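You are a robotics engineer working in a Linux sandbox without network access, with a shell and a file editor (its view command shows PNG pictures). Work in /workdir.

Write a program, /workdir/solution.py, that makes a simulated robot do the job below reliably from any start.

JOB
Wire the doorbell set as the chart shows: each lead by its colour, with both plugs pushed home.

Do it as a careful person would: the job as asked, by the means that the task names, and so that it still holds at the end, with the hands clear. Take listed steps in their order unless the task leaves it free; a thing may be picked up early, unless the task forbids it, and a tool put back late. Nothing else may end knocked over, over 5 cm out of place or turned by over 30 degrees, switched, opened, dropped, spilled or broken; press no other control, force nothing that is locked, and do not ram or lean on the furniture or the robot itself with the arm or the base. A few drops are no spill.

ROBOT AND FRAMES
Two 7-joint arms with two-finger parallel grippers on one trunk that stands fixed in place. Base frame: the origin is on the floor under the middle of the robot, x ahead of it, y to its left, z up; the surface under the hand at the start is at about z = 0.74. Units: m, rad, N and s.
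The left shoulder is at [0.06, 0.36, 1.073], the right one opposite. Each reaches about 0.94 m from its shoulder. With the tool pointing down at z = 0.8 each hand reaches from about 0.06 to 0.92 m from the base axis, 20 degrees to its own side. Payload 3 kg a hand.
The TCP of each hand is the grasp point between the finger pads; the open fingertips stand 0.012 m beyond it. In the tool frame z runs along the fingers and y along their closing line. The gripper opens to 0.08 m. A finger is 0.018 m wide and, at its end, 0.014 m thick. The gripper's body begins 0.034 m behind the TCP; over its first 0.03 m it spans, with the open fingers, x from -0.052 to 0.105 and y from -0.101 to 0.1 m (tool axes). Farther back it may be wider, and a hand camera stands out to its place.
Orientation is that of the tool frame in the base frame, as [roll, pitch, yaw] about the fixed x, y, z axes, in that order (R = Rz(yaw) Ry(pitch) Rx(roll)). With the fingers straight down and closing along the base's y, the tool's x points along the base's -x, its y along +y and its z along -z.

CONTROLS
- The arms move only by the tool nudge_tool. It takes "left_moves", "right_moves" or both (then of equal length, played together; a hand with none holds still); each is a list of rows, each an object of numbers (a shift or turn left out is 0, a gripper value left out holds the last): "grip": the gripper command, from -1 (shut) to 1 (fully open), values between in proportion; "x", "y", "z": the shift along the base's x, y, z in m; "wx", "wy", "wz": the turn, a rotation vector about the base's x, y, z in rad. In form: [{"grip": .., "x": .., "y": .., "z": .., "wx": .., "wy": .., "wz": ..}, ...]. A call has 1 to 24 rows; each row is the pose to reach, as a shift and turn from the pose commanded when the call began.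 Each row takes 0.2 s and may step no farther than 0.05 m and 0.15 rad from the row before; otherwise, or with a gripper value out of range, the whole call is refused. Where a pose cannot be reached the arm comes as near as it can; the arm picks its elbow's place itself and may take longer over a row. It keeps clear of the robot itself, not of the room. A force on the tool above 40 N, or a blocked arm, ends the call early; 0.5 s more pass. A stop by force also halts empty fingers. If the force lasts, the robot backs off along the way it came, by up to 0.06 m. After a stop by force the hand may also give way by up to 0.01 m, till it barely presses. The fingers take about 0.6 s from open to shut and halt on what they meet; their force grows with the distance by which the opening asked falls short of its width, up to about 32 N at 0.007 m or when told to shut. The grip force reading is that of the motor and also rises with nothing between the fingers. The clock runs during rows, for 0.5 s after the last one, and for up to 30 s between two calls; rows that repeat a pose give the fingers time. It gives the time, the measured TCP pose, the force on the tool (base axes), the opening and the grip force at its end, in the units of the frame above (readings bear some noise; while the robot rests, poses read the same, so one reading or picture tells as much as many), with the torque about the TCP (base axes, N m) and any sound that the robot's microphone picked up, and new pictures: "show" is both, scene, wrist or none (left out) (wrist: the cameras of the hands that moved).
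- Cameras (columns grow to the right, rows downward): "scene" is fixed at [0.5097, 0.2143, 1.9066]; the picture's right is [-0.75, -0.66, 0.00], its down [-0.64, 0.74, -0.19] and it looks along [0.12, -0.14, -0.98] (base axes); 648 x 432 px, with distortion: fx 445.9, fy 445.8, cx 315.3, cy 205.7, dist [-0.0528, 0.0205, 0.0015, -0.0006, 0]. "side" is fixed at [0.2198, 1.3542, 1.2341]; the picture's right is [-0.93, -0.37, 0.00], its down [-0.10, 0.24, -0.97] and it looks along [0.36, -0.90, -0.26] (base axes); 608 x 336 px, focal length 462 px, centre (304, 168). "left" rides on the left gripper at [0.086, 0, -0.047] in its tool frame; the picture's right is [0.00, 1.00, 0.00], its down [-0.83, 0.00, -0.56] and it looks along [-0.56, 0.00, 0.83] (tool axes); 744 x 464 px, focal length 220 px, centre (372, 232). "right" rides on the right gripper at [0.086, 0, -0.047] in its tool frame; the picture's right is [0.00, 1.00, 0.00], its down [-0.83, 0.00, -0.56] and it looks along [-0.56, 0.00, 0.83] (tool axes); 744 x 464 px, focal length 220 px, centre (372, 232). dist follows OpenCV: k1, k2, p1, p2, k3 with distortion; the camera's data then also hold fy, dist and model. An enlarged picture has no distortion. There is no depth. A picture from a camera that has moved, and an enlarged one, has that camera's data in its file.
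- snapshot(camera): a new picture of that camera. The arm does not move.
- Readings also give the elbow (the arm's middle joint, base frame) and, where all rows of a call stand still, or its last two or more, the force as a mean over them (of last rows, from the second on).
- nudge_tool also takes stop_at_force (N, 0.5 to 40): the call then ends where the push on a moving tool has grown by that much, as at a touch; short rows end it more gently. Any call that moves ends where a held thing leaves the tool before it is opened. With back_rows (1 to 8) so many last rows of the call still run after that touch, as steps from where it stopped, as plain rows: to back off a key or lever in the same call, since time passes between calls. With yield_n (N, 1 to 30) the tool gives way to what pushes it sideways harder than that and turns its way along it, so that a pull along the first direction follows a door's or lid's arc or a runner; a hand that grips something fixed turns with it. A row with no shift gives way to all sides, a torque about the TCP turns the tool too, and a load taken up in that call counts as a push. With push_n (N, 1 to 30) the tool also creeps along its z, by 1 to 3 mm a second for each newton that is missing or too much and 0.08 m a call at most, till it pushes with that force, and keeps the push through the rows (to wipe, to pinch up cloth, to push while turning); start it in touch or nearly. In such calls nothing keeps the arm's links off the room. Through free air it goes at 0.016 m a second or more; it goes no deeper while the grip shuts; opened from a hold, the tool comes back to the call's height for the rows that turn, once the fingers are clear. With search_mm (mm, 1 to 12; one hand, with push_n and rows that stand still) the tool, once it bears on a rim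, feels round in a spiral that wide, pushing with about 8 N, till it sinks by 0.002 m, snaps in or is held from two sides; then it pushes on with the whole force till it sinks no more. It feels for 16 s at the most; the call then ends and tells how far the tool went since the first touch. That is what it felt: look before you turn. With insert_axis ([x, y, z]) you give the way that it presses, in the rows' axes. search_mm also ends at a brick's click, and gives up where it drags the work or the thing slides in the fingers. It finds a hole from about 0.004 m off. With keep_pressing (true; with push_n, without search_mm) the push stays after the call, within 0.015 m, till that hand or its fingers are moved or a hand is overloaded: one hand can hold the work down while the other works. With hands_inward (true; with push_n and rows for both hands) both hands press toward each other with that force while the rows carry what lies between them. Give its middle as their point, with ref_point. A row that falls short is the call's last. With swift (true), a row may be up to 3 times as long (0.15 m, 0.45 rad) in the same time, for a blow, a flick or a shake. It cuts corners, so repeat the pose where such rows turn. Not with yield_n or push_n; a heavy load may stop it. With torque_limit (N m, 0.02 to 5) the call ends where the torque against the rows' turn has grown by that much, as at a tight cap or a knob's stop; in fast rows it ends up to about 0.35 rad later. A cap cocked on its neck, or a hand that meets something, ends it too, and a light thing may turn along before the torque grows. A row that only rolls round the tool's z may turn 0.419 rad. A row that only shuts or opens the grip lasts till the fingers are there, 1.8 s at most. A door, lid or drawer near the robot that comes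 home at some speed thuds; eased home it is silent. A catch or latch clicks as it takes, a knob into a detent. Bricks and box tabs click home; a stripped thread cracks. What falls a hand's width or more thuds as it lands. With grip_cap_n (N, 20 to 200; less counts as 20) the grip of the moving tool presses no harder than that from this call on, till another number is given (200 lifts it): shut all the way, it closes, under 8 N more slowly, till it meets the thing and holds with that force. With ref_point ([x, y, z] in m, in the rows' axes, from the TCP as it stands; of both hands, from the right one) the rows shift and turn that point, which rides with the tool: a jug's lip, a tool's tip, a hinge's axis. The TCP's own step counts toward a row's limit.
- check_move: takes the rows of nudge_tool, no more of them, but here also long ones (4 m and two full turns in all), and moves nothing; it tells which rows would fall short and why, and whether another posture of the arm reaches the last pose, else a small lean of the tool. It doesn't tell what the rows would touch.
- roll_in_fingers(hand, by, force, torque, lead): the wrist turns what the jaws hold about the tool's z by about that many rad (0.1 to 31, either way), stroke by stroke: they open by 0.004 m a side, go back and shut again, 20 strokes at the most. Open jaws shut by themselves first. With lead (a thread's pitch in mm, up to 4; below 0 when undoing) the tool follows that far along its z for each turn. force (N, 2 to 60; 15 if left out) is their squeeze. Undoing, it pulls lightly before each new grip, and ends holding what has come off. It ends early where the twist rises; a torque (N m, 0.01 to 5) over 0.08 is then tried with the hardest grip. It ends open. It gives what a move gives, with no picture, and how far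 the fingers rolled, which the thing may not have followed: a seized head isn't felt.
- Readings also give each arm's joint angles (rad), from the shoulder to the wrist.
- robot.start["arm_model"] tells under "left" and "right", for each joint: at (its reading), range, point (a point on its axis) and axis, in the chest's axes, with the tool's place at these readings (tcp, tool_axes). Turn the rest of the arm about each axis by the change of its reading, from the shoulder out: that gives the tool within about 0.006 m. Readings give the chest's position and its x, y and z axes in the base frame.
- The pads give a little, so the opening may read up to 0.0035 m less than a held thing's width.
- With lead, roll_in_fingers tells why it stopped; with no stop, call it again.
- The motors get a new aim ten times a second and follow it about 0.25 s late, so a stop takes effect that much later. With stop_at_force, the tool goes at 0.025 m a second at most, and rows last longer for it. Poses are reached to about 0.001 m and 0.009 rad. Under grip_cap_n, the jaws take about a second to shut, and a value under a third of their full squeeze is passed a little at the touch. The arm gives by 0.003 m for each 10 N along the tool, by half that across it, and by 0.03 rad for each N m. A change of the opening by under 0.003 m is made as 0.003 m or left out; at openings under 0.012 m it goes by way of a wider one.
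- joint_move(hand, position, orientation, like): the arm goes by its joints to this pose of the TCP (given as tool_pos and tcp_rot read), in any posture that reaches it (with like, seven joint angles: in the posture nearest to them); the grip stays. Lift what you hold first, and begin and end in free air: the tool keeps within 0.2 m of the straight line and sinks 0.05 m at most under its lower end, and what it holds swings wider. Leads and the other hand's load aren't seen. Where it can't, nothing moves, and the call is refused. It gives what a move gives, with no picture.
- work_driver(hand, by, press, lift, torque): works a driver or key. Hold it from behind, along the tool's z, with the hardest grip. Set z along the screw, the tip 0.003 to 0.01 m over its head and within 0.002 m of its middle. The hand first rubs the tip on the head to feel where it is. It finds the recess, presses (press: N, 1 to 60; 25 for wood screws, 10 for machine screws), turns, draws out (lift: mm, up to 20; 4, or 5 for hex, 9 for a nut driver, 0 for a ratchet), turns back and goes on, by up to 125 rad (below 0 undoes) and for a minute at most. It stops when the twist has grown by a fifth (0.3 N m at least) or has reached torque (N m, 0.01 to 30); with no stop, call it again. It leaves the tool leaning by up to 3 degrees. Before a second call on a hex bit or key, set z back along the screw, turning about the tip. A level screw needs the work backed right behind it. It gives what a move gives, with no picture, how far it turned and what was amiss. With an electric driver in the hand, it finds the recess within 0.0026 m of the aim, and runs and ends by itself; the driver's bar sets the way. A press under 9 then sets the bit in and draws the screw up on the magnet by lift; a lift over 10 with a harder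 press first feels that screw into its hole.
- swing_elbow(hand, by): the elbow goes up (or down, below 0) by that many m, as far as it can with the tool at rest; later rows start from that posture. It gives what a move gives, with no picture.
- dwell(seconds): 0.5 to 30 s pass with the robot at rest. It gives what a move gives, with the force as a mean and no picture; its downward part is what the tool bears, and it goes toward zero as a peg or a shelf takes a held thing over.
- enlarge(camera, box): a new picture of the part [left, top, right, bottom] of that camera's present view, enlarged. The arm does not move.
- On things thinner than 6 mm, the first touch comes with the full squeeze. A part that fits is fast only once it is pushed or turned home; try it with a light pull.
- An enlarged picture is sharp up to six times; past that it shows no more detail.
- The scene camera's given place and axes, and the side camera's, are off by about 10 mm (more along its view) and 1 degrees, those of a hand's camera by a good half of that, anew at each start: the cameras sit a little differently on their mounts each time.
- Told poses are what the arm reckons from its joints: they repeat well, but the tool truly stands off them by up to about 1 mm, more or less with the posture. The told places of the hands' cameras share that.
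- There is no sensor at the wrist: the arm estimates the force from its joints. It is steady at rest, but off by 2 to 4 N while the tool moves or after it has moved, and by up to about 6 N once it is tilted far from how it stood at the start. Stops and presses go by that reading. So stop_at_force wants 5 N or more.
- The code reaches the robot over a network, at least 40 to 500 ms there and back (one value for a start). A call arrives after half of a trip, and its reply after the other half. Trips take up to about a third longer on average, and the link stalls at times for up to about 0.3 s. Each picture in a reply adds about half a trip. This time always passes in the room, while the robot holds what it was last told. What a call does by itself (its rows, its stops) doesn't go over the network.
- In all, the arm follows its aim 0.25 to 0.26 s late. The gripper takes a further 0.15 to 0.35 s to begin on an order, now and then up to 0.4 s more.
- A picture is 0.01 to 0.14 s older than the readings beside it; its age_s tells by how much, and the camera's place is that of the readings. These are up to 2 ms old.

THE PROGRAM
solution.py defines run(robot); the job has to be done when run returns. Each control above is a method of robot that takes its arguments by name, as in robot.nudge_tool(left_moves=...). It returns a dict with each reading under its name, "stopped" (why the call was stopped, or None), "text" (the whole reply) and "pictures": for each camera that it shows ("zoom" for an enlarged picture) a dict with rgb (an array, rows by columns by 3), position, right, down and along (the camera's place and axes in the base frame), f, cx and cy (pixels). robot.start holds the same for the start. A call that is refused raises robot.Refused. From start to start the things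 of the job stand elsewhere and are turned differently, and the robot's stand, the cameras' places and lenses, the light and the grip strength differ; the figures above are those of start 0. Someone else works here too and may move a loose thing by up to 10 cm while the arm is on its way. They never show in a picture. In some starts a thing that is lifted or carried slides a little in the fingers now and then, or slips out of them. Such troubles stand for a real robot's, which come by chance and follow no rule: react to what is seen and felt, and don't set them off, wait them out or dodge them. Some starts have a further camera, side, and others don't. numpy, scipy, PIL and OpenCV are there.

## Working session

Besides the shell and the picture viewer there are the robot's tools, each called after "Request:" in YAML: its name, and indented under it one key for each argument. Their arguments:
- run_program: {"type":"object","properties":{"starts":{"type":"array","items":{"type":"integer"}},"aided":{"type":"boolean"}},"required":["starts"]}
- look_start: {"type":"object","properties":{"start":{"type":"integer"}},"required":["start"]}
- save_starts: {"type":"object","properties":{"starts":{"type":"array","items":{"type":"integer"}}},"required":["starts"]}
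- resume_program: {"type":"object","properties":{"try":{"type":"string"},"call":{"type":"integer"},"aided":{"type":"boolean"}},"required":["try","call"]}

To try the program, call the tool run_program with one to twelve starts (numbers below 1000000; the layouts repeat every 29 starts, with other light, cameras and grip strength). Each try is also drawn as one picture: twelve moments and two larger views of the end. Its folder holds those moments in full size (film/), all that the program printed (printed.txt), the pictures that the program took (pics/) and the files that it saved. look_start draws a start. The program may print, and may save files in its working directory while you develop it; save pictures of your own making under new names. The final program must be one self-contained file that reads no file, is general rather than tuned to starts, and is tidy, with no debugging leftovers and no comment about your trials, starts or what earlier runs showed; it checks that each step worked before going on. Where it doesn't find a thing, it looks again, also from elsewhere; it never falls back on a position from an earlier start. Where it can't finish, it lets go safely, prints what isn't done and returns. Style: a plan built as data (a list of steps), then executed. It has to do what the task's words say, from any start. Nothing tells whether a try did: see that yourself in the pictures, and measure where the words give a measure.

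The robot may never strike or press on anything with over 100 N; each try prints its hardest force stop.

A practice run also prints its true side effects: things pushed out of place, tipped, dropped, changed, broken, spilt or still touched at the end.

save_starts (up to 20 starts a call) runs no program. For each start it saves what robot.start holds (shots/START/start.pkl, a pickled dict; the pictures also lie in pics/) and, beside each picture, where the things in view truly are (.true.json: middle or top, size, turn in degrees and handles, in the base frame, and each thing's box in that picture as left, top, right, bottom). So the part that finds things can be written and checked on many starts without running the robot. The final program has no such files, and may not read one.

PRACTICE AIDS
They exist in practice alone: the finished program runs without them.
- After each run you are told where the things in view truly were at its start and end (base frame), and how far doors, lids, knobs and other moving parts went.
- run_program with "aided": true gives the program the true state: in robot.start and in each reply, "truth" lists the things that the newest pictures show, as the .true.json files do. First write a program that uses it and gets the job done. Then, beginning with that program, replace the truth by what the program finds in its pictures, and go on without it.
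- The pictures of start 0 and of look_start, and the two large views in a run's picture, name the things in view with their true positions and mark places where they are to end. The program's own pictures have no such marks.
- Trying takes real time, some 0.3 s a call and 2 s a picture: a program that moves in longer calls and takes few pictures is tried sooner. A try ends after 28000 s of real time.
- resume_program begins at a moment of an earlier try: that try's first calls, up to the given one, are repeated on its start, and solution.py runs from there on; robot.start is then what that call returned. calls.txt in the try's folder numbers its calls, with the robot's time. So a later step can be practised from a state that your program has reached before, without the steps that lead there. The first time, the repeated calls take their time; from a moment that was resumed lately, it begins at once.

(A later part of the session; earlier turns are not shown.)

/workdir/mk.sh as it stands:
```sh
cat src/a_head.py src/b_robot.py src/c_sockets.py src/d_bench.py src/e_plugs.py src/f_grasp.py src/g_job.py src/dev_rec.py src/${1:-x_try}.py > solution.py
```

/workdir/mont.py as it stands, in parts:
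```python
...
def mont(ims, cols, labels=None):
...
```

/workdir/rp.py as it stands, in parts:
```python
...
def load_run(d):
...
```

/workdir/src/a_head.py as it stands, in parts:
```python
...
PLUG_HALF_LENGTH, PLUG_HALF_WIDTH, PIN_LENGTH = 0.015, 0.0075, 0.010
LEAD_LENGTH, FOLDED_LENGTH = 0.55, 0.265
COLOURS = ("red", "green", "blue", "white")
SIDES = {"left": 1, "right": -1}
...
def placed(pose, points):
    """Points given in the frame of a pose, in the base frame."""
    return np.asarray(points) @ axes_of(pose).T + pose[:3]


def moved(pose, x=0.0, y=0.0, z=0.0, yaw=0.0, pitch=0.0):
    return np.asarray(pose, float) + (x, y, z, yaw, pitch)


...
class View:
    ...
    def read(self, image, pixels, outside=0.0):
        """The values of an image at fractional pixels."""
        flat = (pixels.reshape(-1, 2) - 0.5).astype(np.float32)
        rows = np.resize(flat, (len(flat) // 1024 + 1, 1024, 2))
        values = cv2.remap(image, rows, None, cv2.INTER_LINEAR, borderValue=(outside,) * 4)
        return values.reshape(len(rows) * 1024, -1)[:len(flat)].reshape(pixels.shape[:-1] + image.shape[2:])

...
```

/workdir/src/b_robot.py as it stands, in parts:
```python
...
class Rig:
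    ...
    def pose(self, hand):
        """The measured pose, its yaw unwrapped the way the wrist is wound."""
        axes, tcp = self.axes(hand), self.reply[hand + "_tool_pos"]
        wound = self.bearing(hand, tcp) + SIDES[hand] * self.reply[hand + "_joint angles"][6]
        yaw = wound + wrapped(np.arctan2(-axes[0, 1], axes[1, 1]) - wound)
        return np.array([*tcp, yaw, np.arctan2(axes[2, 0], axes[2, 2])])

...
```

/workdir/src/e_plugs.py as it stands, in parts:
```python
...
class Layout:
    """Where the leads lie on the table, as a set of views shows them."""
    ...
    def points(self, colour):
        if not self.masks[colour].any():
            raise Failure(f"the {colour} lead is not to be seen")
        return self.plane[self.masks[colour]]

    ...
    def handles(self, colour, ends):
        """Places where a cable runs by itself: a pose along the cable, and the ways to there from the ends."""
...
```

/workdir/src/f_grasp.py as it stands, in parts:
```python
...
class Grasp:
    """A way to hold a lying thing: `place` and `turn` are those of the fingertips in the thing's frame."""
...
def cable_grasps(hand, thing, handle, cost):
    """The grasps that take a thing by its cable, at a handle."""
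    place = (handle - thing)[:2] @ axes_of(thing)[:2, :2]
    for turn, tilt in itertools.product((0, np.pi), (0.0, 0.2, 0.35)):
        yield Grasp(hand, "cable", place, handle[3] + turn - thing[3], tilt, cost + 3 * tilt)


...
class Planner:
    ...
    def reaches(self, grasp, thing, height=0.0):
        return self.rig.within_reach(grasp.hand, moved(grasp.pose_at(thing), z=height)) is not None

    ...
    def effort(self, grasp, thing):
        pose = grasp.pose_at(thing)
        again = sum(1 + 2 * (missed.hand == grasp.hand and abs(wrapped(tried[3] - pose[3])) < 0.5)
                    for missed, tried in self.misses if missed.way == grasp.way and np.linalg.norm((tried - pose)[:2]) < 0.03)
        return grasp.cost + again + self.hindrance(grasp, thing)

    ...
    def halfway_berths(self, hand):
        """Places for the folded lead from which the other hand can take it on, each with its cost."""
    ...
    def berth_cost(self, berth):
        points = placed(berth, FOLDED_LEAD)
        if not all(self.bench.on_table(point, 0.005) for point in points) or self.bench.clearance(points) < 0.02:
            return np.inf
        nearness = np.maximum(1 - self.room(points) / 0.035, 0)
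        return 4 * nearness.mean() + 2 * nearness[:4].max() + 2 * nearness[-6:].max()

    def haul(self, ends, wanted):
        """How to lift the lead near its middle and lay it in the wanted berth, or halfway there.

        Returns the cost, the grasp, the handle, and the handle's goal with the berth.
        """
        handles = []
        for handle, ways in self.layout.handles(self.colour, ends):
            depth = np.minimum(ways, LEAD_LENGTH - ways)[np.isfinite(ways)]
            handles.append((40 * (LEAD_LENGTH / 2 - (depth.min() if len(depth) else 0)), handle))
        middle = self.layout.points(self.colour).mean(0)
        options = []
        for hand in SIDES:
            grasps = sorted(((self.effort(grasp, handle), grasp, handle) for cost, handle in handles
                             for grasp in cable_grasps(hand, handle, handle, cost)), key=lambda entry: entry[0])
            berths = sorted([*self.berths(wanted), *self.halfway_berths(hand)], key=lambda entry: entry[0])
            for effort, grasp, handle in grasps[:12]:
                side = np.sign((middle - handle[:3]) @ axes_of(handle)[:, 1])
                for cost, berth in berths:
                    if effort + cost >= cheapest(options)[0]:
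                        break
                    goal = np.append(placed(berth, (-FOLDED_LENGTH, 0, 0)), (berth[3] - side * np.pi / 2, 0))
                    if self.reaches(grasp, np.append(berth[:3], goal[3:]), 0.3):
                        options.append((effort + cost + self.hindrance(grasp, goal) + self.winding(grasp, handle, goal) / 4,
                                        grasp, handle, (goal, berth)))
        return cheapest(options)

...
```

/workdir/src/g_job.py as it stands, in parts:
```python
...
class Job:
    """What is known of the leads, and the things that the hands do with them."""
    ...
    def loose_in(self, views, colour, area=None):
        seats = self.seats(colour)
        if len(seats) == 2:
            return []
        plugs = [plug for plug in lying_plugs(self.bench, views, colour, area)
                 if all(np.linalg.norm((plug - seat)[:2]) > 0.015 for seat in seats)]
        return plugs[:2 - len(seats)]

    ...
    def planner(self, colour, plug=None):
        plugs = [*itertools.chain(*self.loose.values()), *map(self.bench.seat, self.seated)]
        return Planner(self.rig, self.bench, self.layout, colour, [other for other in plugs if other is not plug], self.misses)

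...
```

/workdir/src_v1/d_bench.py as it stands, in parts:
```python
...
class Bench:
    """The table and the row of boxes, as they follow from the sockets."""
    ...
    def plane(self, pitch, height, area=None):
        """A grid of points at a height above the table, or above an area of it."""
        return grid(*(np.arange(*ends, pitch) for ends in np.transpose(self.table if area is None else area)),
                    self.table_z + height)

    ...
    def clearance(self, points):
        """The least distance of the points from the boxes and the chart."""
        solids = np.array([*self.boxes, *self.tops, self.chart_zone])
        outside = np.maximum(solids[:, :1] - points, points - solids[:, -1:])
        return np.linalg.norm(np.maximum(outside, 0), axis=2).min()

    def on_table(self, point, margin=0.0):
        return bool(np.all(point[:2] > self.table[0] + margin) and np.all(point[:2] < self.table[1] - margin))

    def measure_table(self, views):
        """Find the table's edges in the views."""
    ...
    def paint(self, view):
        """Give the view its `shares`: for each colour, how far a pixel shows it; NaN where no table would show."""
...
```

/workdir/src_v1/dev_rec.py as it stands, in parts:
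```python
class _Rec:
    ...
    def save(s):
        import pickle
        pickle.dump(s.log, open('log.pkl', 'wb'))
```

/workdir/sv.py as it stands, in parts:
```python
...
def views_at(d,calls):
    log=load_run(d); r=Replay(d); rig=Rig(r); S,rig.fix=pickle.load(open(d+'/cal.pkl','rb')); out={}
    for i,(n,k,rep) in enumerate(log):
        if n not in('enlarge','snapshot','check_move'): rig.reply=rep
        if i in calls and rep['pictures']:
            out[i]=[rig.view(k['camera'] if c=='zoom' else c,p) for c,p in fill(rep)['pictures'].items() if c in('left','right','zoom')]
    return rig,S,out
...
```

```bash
            raise Failure(f"the {grasp.hand} hand was stopped on its way")

    def take_hold(self, grasp, thing):
        rig, hand = self.rig, grasp.hand
        pose = self.reachable(hand, grasp.pose_at(thing))
        rig.go(hand, moved(pose, z=0.024))
        stopped = rig.move({hand: [moved(pose, z=0.005 if grasp.way == "cable" else 0)]}, step=0.005, stop_at_force=9)
        if grasp.way == "cable" and not stopped:
            rig.move({hand: [pose]}, step=0.0013, stop_at_force=5)
        short = rig.pose(hand)[2] - pose[2]
        if short > 0.004:
            raise Failure(f"the fingers met something on their way down {short:.4f}")
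        if short > 0.0015:
            grasp.tip_height += short
        rig.nudge(**{hand + "_moves": [{"grip": -1}]})
        dev('shut', bool(stopped), round(short, 4), rig.gap(hand), rig.reply[hand + '_gripper_force'], rig.reply[hand + '_wrist_force'])
        self.check_hold(grasp)

    def check_hold(self, grasp):
        if not grasp.least_gap < self.rig.gap(grasp.hand) < grasp.most_gap:
            raise Failure(f"the lead is not squarely between the fingers {self.rig.gap(grasp.hand)}")

    def carry(self, grasp, path, step=0.018):
        stopped = self.rig.move({grasp.hand: path}, step=step)
        dev('carried', stopped, self.rig.gap(grasp.hand), self.rig.reply[grasp.hand + '_wrist_force'], self.rig.sounds)
        self.check_hold(grasp)
        if stopped:
            raise Failure(f"the lead is caught ({stopped})")

    def lift_over(self, grasp, goal, height):
        """Lift the plug, take it round clear of the boxes, and bring it to a height above its goal."""
        bench, start, end = self.bench, self.rig.pose(grasp.hand), self.reachable(grasp.hand, grasp.pose_at(goal))
        level = bench.table_z + min(0.14, 0.07 + 0.5 * np.linalg.norm((end - start)[:2]))
        path = bench.above_boxes([moved(start, z=level - start[2]), moved(end, z=min(level, bench.table_z + 0.1) - end[2])])
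        self.carry(grasp, [*path, moved(end, z=height)])

    def set_down(self, grasp, goal):
        end = self.reachable(grasp.hand, grasp.pose_at(goal))
        self.rig.move({grasp.hand: [moved(end, z=0.003 if grasp.way == "cable" else 0.0005)]}, step=0.004, stop_at_force=6)
        self.let_go(grasp.hand)

    def let_go(self, hand):
        """Open the fingers and rise straight up."""
        rig = self.rig
        if rig.reply[hand + "_gripper_force"] > 5:
            rig.open_to(hand, max(0.024, rig.gap(hand) + 0.015))
        pose, level = rig.pose(hand), self.bench.table_z + 0.14
        if pose[2] < level - 0.01:
            rig.move({hand: [moved(pose, z=level - pose[2])]}, step=0.02)

    def give_up_hold(self, hand):
        """Put down whatever the hand has lifted, well before the boxes, and let go."""
        rig, bench = self.rig, self.bench
        pose = rig.pose(hand)
        if rig.reply[hand + "_gripper_force"] > 5 and rig.gap(hand) > 0.001 and pose[2] > bench.table_z + 0.034:
            pose[0] = min(pose[0], bench.face_x - 0.14)
            rig.move({hand: [pose, moved(pose, z=bench.table_z + 0.022 - pose[2])]}, step=0.005, stop_at_force=10)
        self.let_go(hand)

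    def persist(self, done, act, tries):
        """Survey the table and act until the survey shows that it is done; a failed act is cleared up after."""
        self.misses.clear()
        for _ in range(tries):
            self.attempt = None
            try:
                self.survey()
                if done():
                    return True
                act()
            except Failure as failure:
                dev('FAIL', failure)
                self.misses += [self.attempt] if self.attempt else []
                self.surveyed = None
                for hand in SIDES:
                    self.give_up_hold(hand)
        self.survey()
        return done()

    # ---- laying a lead out

    def lies_in(self, colour, berth):
        plugs = self.loose[colour]
        if len(plugs) == 2: dev('lies', colour, [(np.append((plug[:3] - berth[:3]) @ axes_of(berth), wrapped(plug[3] - berth[3]))[[0, 1, 3]]) for plug in plugs])
        return (len(plugs) == 2 and np.linalg.norm((plugs[0] - plugs[1])[:2]) > 0.03
                and all(np.linalg.norm((plug - berth)[:2]) < 0.085 and abs(wrapped(plug[3] - berth[3])) < 0.7 for plug in plugs))

    def haul(self, colour, wanted):
        """Lift the lead by its middle until it hangs free, and lay it down plugs first."""
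        bench, layout = self.bench, self.layout
        cost, grasp, handle, goals = self.planner(colour).haul(self.loose[colour] or [layout.thickest(colour)], wanted)
        if np.isinf(cost):
            raise Failure(f"no hand can get at the {colour} lead")
        goal, berth = goals
        dev(f'# haul {colour} t={self.rig.reply["time_s"]:.0f}', handle[[0,1,3]], f'{cost:.1f}', grasp.hand, grasp.tilt, berth[[0,1,3]])
        self.attempt = grasp, grasp.pose_at(handle)
        self.hover(grasp, handle, 0.12, grasp.tilt)
        self.take_hold(grasp, handle)
        start, end = self.rig.pose(grasp.hand), self.reachable(grasp.hand, grasp.pose_at(goal))
        above = np.append(start[:2] + 1.2 * (layout.points(colour).mean(0) - handle[:3])[:2], start[2:])
        above[0] = np.clip(above[0], bench.table[0, 0] + 0.08, bench.face_x - 0.06)
        landing, height = np.append(berth[:2], end[2:]), FOLDED_LENGTH + 0.1
        self.carry(grasp, [moved(start, z=0.09), moved(above, z=0.7 * height), moved(above, z=height), moved(landing, z=height)], 0.025)
        self.carry(grasp, [moved(landing, z=FOLDED_LENGTH + 0.015), moved(end, z=0.015)])
        self.set_down(grasp, goal)

    def lay_out(self, colour, berth):
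        """Lay a lead folded in a berth, which is the pose of the middle between its plugs."""
        return self.persist(lambda: self.lies_in(colour, berth), lambda: self.haul(colour, berth), 4)

    # ---- plugging a lead in

    def push_home(self, grasp, socket):
        """Push the held plug into the socket until it snaps in, feeling for the hole if need be."""
        rig, hand = self.rig, grasp.hand
        home = self.reachable(hand, grasp.pose_at(self.bench.seat(socket)))
        rig.sounds.clear()
        rig.move({hand: [moved(home, x=-0.025)]}, step=0.005, stop_at_force=12)
        rig.close_up(hand, self.bench.seat(socket)[:3] - (0.025, 0, 0), 4)
        stopped = rig.move({hand: [moved(home, x=0.011)]}, step=0.003, stop_at_force=24)
        dev('push', bool(stopped), rig.sounds, ((rig.pose(hand) - home) * 1e3).round(1), rig.reply[hand + '_wrist_force'])
        if not any("snap" in sound for sound in rig.sounds):
            rig.nudge(**{hand + "_moves": [{}] * 10}, push_n=20, search_mm=5, insert_axis=[1, 0, 0])
            dev('search', rig.sounds, (rig.pose(hand) - home) * 1e3, rig.reply[hand + '_wrist_force'], rig.reply['stopped'])
        if not any("snap" in sound for sound in rig.sounds):
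            raise Failure("the plug did not snap in")
        rig.sounds.clear()

    def ends(self, colour, sockets):
        """The lead's loose ends by the socket that each is to go to, so that the lead gets no kink."""
        bench, plugs = self.bench, list(self.loose[colour])
        free = [socket for socket in sorted(sockets) if socket not in self.seated]
        known = plugs + self.seats(colour)
        while len(plugs) < len(free):
            plugs.append(self.layout.far_end(colour, known[-1] if known else self.layout.thickest(colour)))
            known.append(plugs[-1])
        heading = sum(axes_of(plug)[:, 0] for plug in plugs)
        left = np.cross((0, 0, 1), heading) if np.linalg.norm(heading) > 1 else np.array([0, 1, 0])
        return dict(zip(free, sorted(plugs, key=lambda plug: plug[:3] @ left)))

    def advance(self, colour, sockets):
        """Take one loose plug of the lead to its socket, or to a better place to take it from."""
        anchor, options = next(iter(self.seats(colour)), None), []
        for socket, plug in self.ends(colour, sockets).items():
            planner = self.planner(colour, plug)
            cost, grasp, _, spot = planner.bring(plug, socket, anchor, any(plug is seen for seen in self.loose[colour]))
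            options.append((cost + 10 * abs(self.bench.sockets[socket, 1] - plug[1]), grasp, spot, plug, socket, planner))
        cost, grasp, spot, plug, socket, planner = cheapest(options)
        if np.isinf(cost):
            raise Failure(f"no hand can get at the {colour} plug")
        dev(f'# {colour} {socket} t={self.rig.reply["time_s"]:.0f}', plug[[0,1,3]], f'{cost:.1f}', grasp.hand, grasp.way, np.round(grasp.place, 3), round(grasp.turn, 1), grasp.tilt, None if spot is None else spot[[0,1,3]])
        self.attempt = grasp, grasp.pose_at(plug)
        if grasp.way == "cable":
            self.hover(grasp, plug, 0.12, grasp.tilt)
        else:
            view, plug = self.glance(grasp, colour, plug)
            if np.isinf(planner.hindrance(grasp, plug)):
                raise Failure(f"the {colour} plug lies otherwise than it seemed")
            plug = self.measure(grasp, colour, plug, view)
        self.take_hold(grasp, plug)
        if spot is None:
            self.lift_over(grasp, moved(self.bench.seat(socket), x=-0.03), 0.02)
            self.push_home(grasp, socket)
            self.seated[socket] = colour
            self.let_go(grasp.hand)
        else:
            self.lift_over(grasp, spot, 0.018)
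            self.set_down(grasp, spot)

    def wire(self, colour, sockets):
        """Put both plugs of a lead into its sockets."""
        return self.persist(lambda: len(self.seats(colour)) == 2, lambda: self.advance(colour, sockets), 12)


def make_plan(bench, wiring):
    """The steps of the job, each a method of Job and its arguments.

    No finished lead may come to lie over a loose one. So the leads that have to wait go to the ends
    of the table first, and each lead is laid out beside the finished ones just before its turn.
    """
    def berth(x, y, yaw):
        return np.array([bench.face_x + x, y, bench.table_z + PLUG_HALF_WIDTH, yaw, 0])

    last, *others = sorted(wiring, key=lambda colour: sum(wiring[colour]))
    plan = [("lay_out", colour, berth(x, bench.middle_y + 0.40, -np.pi / 2)) for colour, x in zip(others[1:], (-0.21, -0.09))]
    plan += [("lay_out", last, berth(-0.13, bench.sockets[min(wiring[last]), 1], 1.05))]
    for colour in others:
        plan += [("lay_out", colour, berth(-0.13, bench.sockets[max(wiring[colour]), 1], -1.05)),
                 ("wire", colour, wiring[colour])]
    return plan + [("wire", last, wiring[last])]


E
cat > src/x_try.py <<'E'
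_LOG=[]
def dev(*a):
    _LOG.append(f'[{len(_REC.log)-1}] '+' '.join(str(x) for x in a))

def run(robot):
    import pickle, traceback
    global _REC
    np.set_printoptions(precision=3, suppress=True, linewidth=200)
    _REC=rec=_Rec(robot)
    try:
        rig=Rig(rec)
        S,views=find_sockets(rig)
        pickle.dump((S,rig.fix),open('cal.pkl','wb'))
        job=Job(rig,Bench(S))
        wiring={'blue':(5,1),'green':(4,7),'red':(3,0),'white':(2,6)}
        for name,*args in make_plan(job.bench,wiring):
            try:
                if not getattr(job,name)(*args): dev('GAVE UP',name,args[0])
            except Failure as f: dev('GAVE UP',f)
        print(len(job.seated),'seated')
    except Exception:
        dev(traceback.format_exc())
    finally:
        rec.save(); open('dev.txt','w').write('\n'.join(_LOG)+'\n')
E
cat > t22.py <<'E'
from sv import *
import glob,time
np.set_printoptions(precision=3, suppress=True, linewidth=200)
G=src('a_head','b_robot','c_sockets','d_bench','e_plugs','f_grasp','g_job'); G['dev']=print; globals().update(G)
wiring={'blue':(5,1),'green':(4,7),'red':(3,0),'white':(2,6)}
for d in sorted(glob.glob('runs/010_*'),key=lambda s:int(s.split('start')[1])):
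    log=load_run(d); c=[i for i,(n,k,r) in enumerate(log) if i>6 and len(r['pictures'])==2][0]
    rig,S,out=views_at(d,[c]); rig.__class__=Rig; vs=out[c]
    for v in vs: v.__class__=View
    B=Bench(S); J=Job(rig,B); B.measure_table(vs); J.layout=Layout(B,[B.paint(v) for v in vs]); J.loose={k:J.loose_in(vs,k) for k in COLOURS}
    print(d,(B.table-[B.face_x,B.middle_y]).ravel(),[round(J.layout.ways(k,J.loose[k])[0][cKDTree(J.layout.points(k)).query(J.loose[k][1][:3])[1]],2) for k in COLOURS if len(J.loose[k])==2])
    for name,col,b in make_plan(B,wiring)[:4]:
        t=time.time(); cost,g,h,go=J.planner(col).haul(J.loose[col],b)
        if g is None: print('  ',col,'none'); continue
        o=[B.face_x,B.middle_y,0]
        print('  ',col,round(cost,1),g.hand,round(g.cost,1),g.tilt,h[[0,1,3]]-o,go[1][[0,1,3]]-o,round(time.time()-t,1))
E
python3 t22.py
```

```text
runs/010_start0 [-0.288 -0.692  0.216  0.7  ] [np.float64(0.56), np.float64(inf), np.float64(0.57), np.float64(0.04)]
   white 0.6 left 0.6 0.0 [-0.136  0.267  1.071] [-0.21   0.4   -1.571] 1.9
   green none
   red 0.8 right 0.5 0.0 [-0.241 -0.389  2.633] [-0.13  -0.358  1.2  ] 1.1
   blue 11.6 left 7.8 0.2 [ 0.068  0.499 -2.42 ] [-0.11   0.054 -1.05 ] 1.0
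runs/010_start1 [-0.288 -0.7    0.216  0.7  ] [np.float64(0.56), np.float64(0.57), np.float64(0.64), np.float64(0.63)]
   white 8.1 left 2.8 0.2 [-0.196  0.427 -2.996] [-0.21   0.4   -1.571] 1.3
   green 1.2 left 0.9 0.0 [-0.218 -0.244  2.994] [-0.09   0.4   -1.571] 1.4
   red 0.8 right 0.5 0.0 [-0.24  -0.399  2.499] [-0.13 -0.36  1.2 ] 1.3
   blue 12.8 left 5.3 0.2 [-0.225  0.395  1.708] [-0.065  0.188  0.9  ] 2.0
runs/010_start2 [-0.288 -0.696  0.192  0.704] [np.float64(0.57), np.float64(0.57), np.float64(0.57), np.float64(0.57)]
   white 1.9 left 0.7 0.0 [-0.242  0.362 -2.867] [-0.23   0.43  -1.571] 1.5
   green 0.9 left 0.5 0.0 [-0.254 -0.307  3.121] [-0.07   0.4   -1.571] 1.4
   red 0.9 right 0.6 0.0 [-0.097 -0.316  2.795] [-0.13 -0.36  1.2 ] 1.1
   blue 5.2 left 0.5 0.0 [-0.17   0.397 -2.969] [-0.13   0.054 -1.2  ] 1.4
runs/010_start3 [-0.288 -0.7    0.216  0.7  ] [np.float64(0.56), np.float64(inf), np.float64(0.57), np.float64(inf)]
   white 0.1 left 0.1 0.0 [-0.273  0.227  2.678] [-0.21   0.4   -1.571] 4.1
   green 9.3 right 3.1 0.0 [-0.279 -0.4    1.119] [-0.181 -0.334 -1.5  ] 1.2
   red 1.2 right 0.9 0.0 [-0.071 -0.356  2.714] [-0.13  -0.361  1.2  ] 1.3
   blue 2.0 left 1.2 0.2 [-0.048  0.43   2.783] [-0.11   0.114 -1.05 ] 1.1
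runs/010_start4 [-0.288 -0.696  0.216  0.7  ] [np.float64(0.59), np.float64(0.57), np.float64(0.57), np.float64(0.57)]
   white 0.7 left 0.7 0.0 [-0.192  0.378  2.816] [-0.21   0.4   -1.571] 4.3
   green 6.8 right 0.6 0.0 [-0.156 -0.445 -3.095] [-0.211 -0.284 -1.5  ] 3.5
   red 4.3 right 1.4 0.0 [-0.073 -0.326 -2.792] [-0.11  -0.359  1.2  ] 2.8
   blue 7.0 left 1.8 0.35 [-0.036  0.278 -3.081] [-0.11   0.054 -1.2  ] 1.8
runs/010_start5 [-0.288 -0.692  0.216  0.7  ] [np.float64(0.56), np.float64(0.63), np.float64(0.57), np.float64(inf)]
   white 0.7 left 0.7 0.0 [-0.275  0.239  2.575] [-0.21   0.4   -1.571] 2.6
   green 13.3 right 4.3 0.0 [-0.067 -0.331  2.444] [-0.065  0.072 -0.9  ] 2.9
   red 1.0 right 0.5 0.0 [-0.179 -0.388  2.73 ] [-0.13 -0.36  1.2 ] 1.4
   blue 2.5 left 1.3 0.2 [-0.049  0.379 -3.114] [-0.11   0.114 -1.05 ] 1.2
runs/010_start8 [-0.284 -0.7    0.216  0.692] [np.float64(0.56), np.float64(0.22), np.float64(0.56), np.float64(0.6)]
   white 4.7 left 4.5 0.0 [-0.194  0.256  1.468] [-0.21   0.4   -1.571] 3.8
   green 2.2 left 1.7 0.2 [-0.178 -0.243  2.04 ] [-0.09   0.4   -1.421] 2.6
   red 0.8 right 0.5 0.0 [-0.084 -0.425  3.077] [-0.13  -0.359  1.2  ] 2.6
   blue 3.2 left 0.4 0.0 [-0.156  0.356 -2.823] [-0.11   0.084 -1.05 ] 2.4
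runs/010_start11 [-0.288 -0.696  0.216  0.696] [np.float64(0.56), np.float64(0.57), np.float64(inf), np.float64(inf)]
   white 0.1 left 0.1 0.0 [-0.086  0.392 -3.022] [-0.21   0.4   -1.571] 3.6
   green 6.6 right 0.6 0.0 [-0.207 -0.283  2.953] [-0.23  -0.178 -1.8  ] 2.6
   red 0.9 right 0.6 0.0 [-0.203 -0.42   2.478] [-0.13  -0.359  1.2  ] 2.5
   blue 3.1 left 1.1 0.35 [-0.038  0.374  3.118] [-0.11   0.084 -1.05 ] 2.2
runs/010_start16 [-0.288 -0.696  0.208  0.7  ] [np.float64(0.56), np.float64(0.18), np.float64(0.56), np.float64(0.57)]
   white 0.7 left 0.7 0.0 [-0.172  0.358 -3.117] [-0.21   0.4   -1.571] 3.1
   green 3.3 left 1.1 0.0 [-0.233 -0.221 -2.859] [-0.07   0.37  -1.571] 2.9
   red 0.9 right 0.6 0.0 [-0.208 -0.364  2.688] [-0.13 -0.36  1.2 ] 2.0
   blue 4.0 left 0.5 0.0 [-0.101  0.404  3.102] [-0.11   0.114 -1.05 ] 1.0
runs/010_start20 [-0.288 -0.688  0.204  0.704] [np.float64(0.56), np.float64(0.57), np.float64(0.57), np.float64(0.15)]
   white 10.2 left 9.5 0.2 [-0.1    0.049  0.989] [-0.21   0.43  -1.571] 2.3
   green 3.5 left 2.4 0.35 [-0.158 -0.279  2.617] [-0.07   0.37  -1.421] 3.7
   red 0.8 right 0.5 0.0 [-0.098 -0.437 -3.087] [-0.13  -0.361  1.2  ] 2.2
   blue 1.6 left 0.5 0.0 [-0.254  0.358  0.823] [-0.15   0.114 -1.2  ] 2.4
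runs/010_start23 [-0.288 -0.7    0.216  0.696] [np.float64(0.56), np.float64(0.35), np.float64(inf), np.float64(inf)]
   white 5.0 left 4.7 0.0 [-0.281  0.129  1.877] [-0.21   0.4   -1.421] 2.1
   green 6.5 right 0.5 0.0 [-0.096 -0.238 -2.576] [-0.2    0.338  1.8  ] 2.4
   red 2.6 right 1.6 0.35 [-0.034 -0.395  3.014] [-0.13  -0.359  1.2  ] 2.5
   blue none
runs/010_start27 [-0.292 -0.704  0.216  0.7  ] [np.float64(0.57), np.float64(0.57), np.float64(0.57), np.float64(0.59)]
   white 1.7 left 1.7 0.0 [-0.075  0.427 -2.941] [-0.21   0.4   -1.571] 2.9
   green 6.5 right 0.5 0.0 [-0.172 -0.309 -2.965] [-0.181 -0.334 -1.5  ] 3.8
   red 2.4 right 1.6 0.35 [-0.04  -0.268 -2.854] [-0.11  -0.361  1.05 ] 1.2
   blue 7.0 left 0.6 0.0 [-0.076  0.38   2.784] [-0.13   0.084 -1.2  ] 1.3
```

```bash
cd /workdir && python3 - <<'E'
def sub(f,a,b):
    s=open(f).read(); assert s.count(a)==1,(f,a,s.count(a)); open(f,'w').write(s.replace(a,b))
f='src/f_grasp.py'
sub(f,'''        if not all(self.bench.on_table(point, 0.005) for point in points) or self.bench.clearance(points) < 0.02:
            return np.inf
''','''        if not (self.bench.on_table(berth, 0.06) and self.bench.on_table(points[:2].mean(0), 0.015)
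                and self.bench.clearance(points) > 0.02):
            return np.inf
''')
sub(f,'''            berths = sorted([*self.berths(wanted), *self.halfway_berths(hand)], key=lambda entry: entry[0])
''','''            fold = self.layout.pose(placed(wanted, (-FOLDED_LENGTH, 0, 0)), 0)
            direct = all(self.reaches(Grasp(hand, "cable", (0, 0), 0, 0), moved(place, yaw=-place[3])) for place in (wanted, fold))
            berths = sorted(self.berths(wanted) if direct else self.halfway_berths(hand), key=lambda entry: entry[0])
''')
sub('src/a_head.py','0.55, 0.265','0.565, 0.265')
E
cat > t23.py <<'E'
exec(open('t22.py').read().split('for d in')[0])
ims=[]
for s,col in ((0,'green'),(23,'blue'),(20,'white'),(8,'white')):
    d=f'runs/010_start{s}'
    log=load_run(d); c=[i for i,(n,k,r) in enumerate(log) if i>6 and len(r['pictures'])==2][0]
    rig,S,out=views_at(d,[c]); rig.__class__=Rig; vs=out[c]
    for v in vs: v.__class__=View
    B=Bench(S); J=Job(rig,B); B.measure_table(vs); J.layout=Layout(B,[B.paint(v) for v in vs]); J.loose={k:J.loose_in(vs,k) for k in COLOURS}
    L=J.layout; im=np.zeros(L.plane.shape,'u1')+60
    for k,rgb in zip(COLOURS,((255,0,0),(0,200,0),(60,60,255),(255,255,255))): im[L.masks[k]]=rgb
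    im=cv2.resize(im,None,fx=2,fy=2,interpolation=cv2.INTER_NEAREST)
    P=J.planner(col)
    for h,w in L.handles(col,J.loose[col]):
        e=min(P.effort(g,h) for hand in SIDES for g in cable_grasps(hand,h,h,0))
        p=((h[:2]-L.plane[0,0,:2])/0.001).astype(int); cv2.circle(im,(int(p[1]),int(p[0])),2,(255,0,255) if np.isinf(e) else (255,255,0) if e>3 else (0,255,255),-1)
    ims.append(im[:360][::-1,::-1].copy())
save('view/a.png',mont(ims,1,list('abcd')))
E
python3 t23.py
```

```text
(no output)
```

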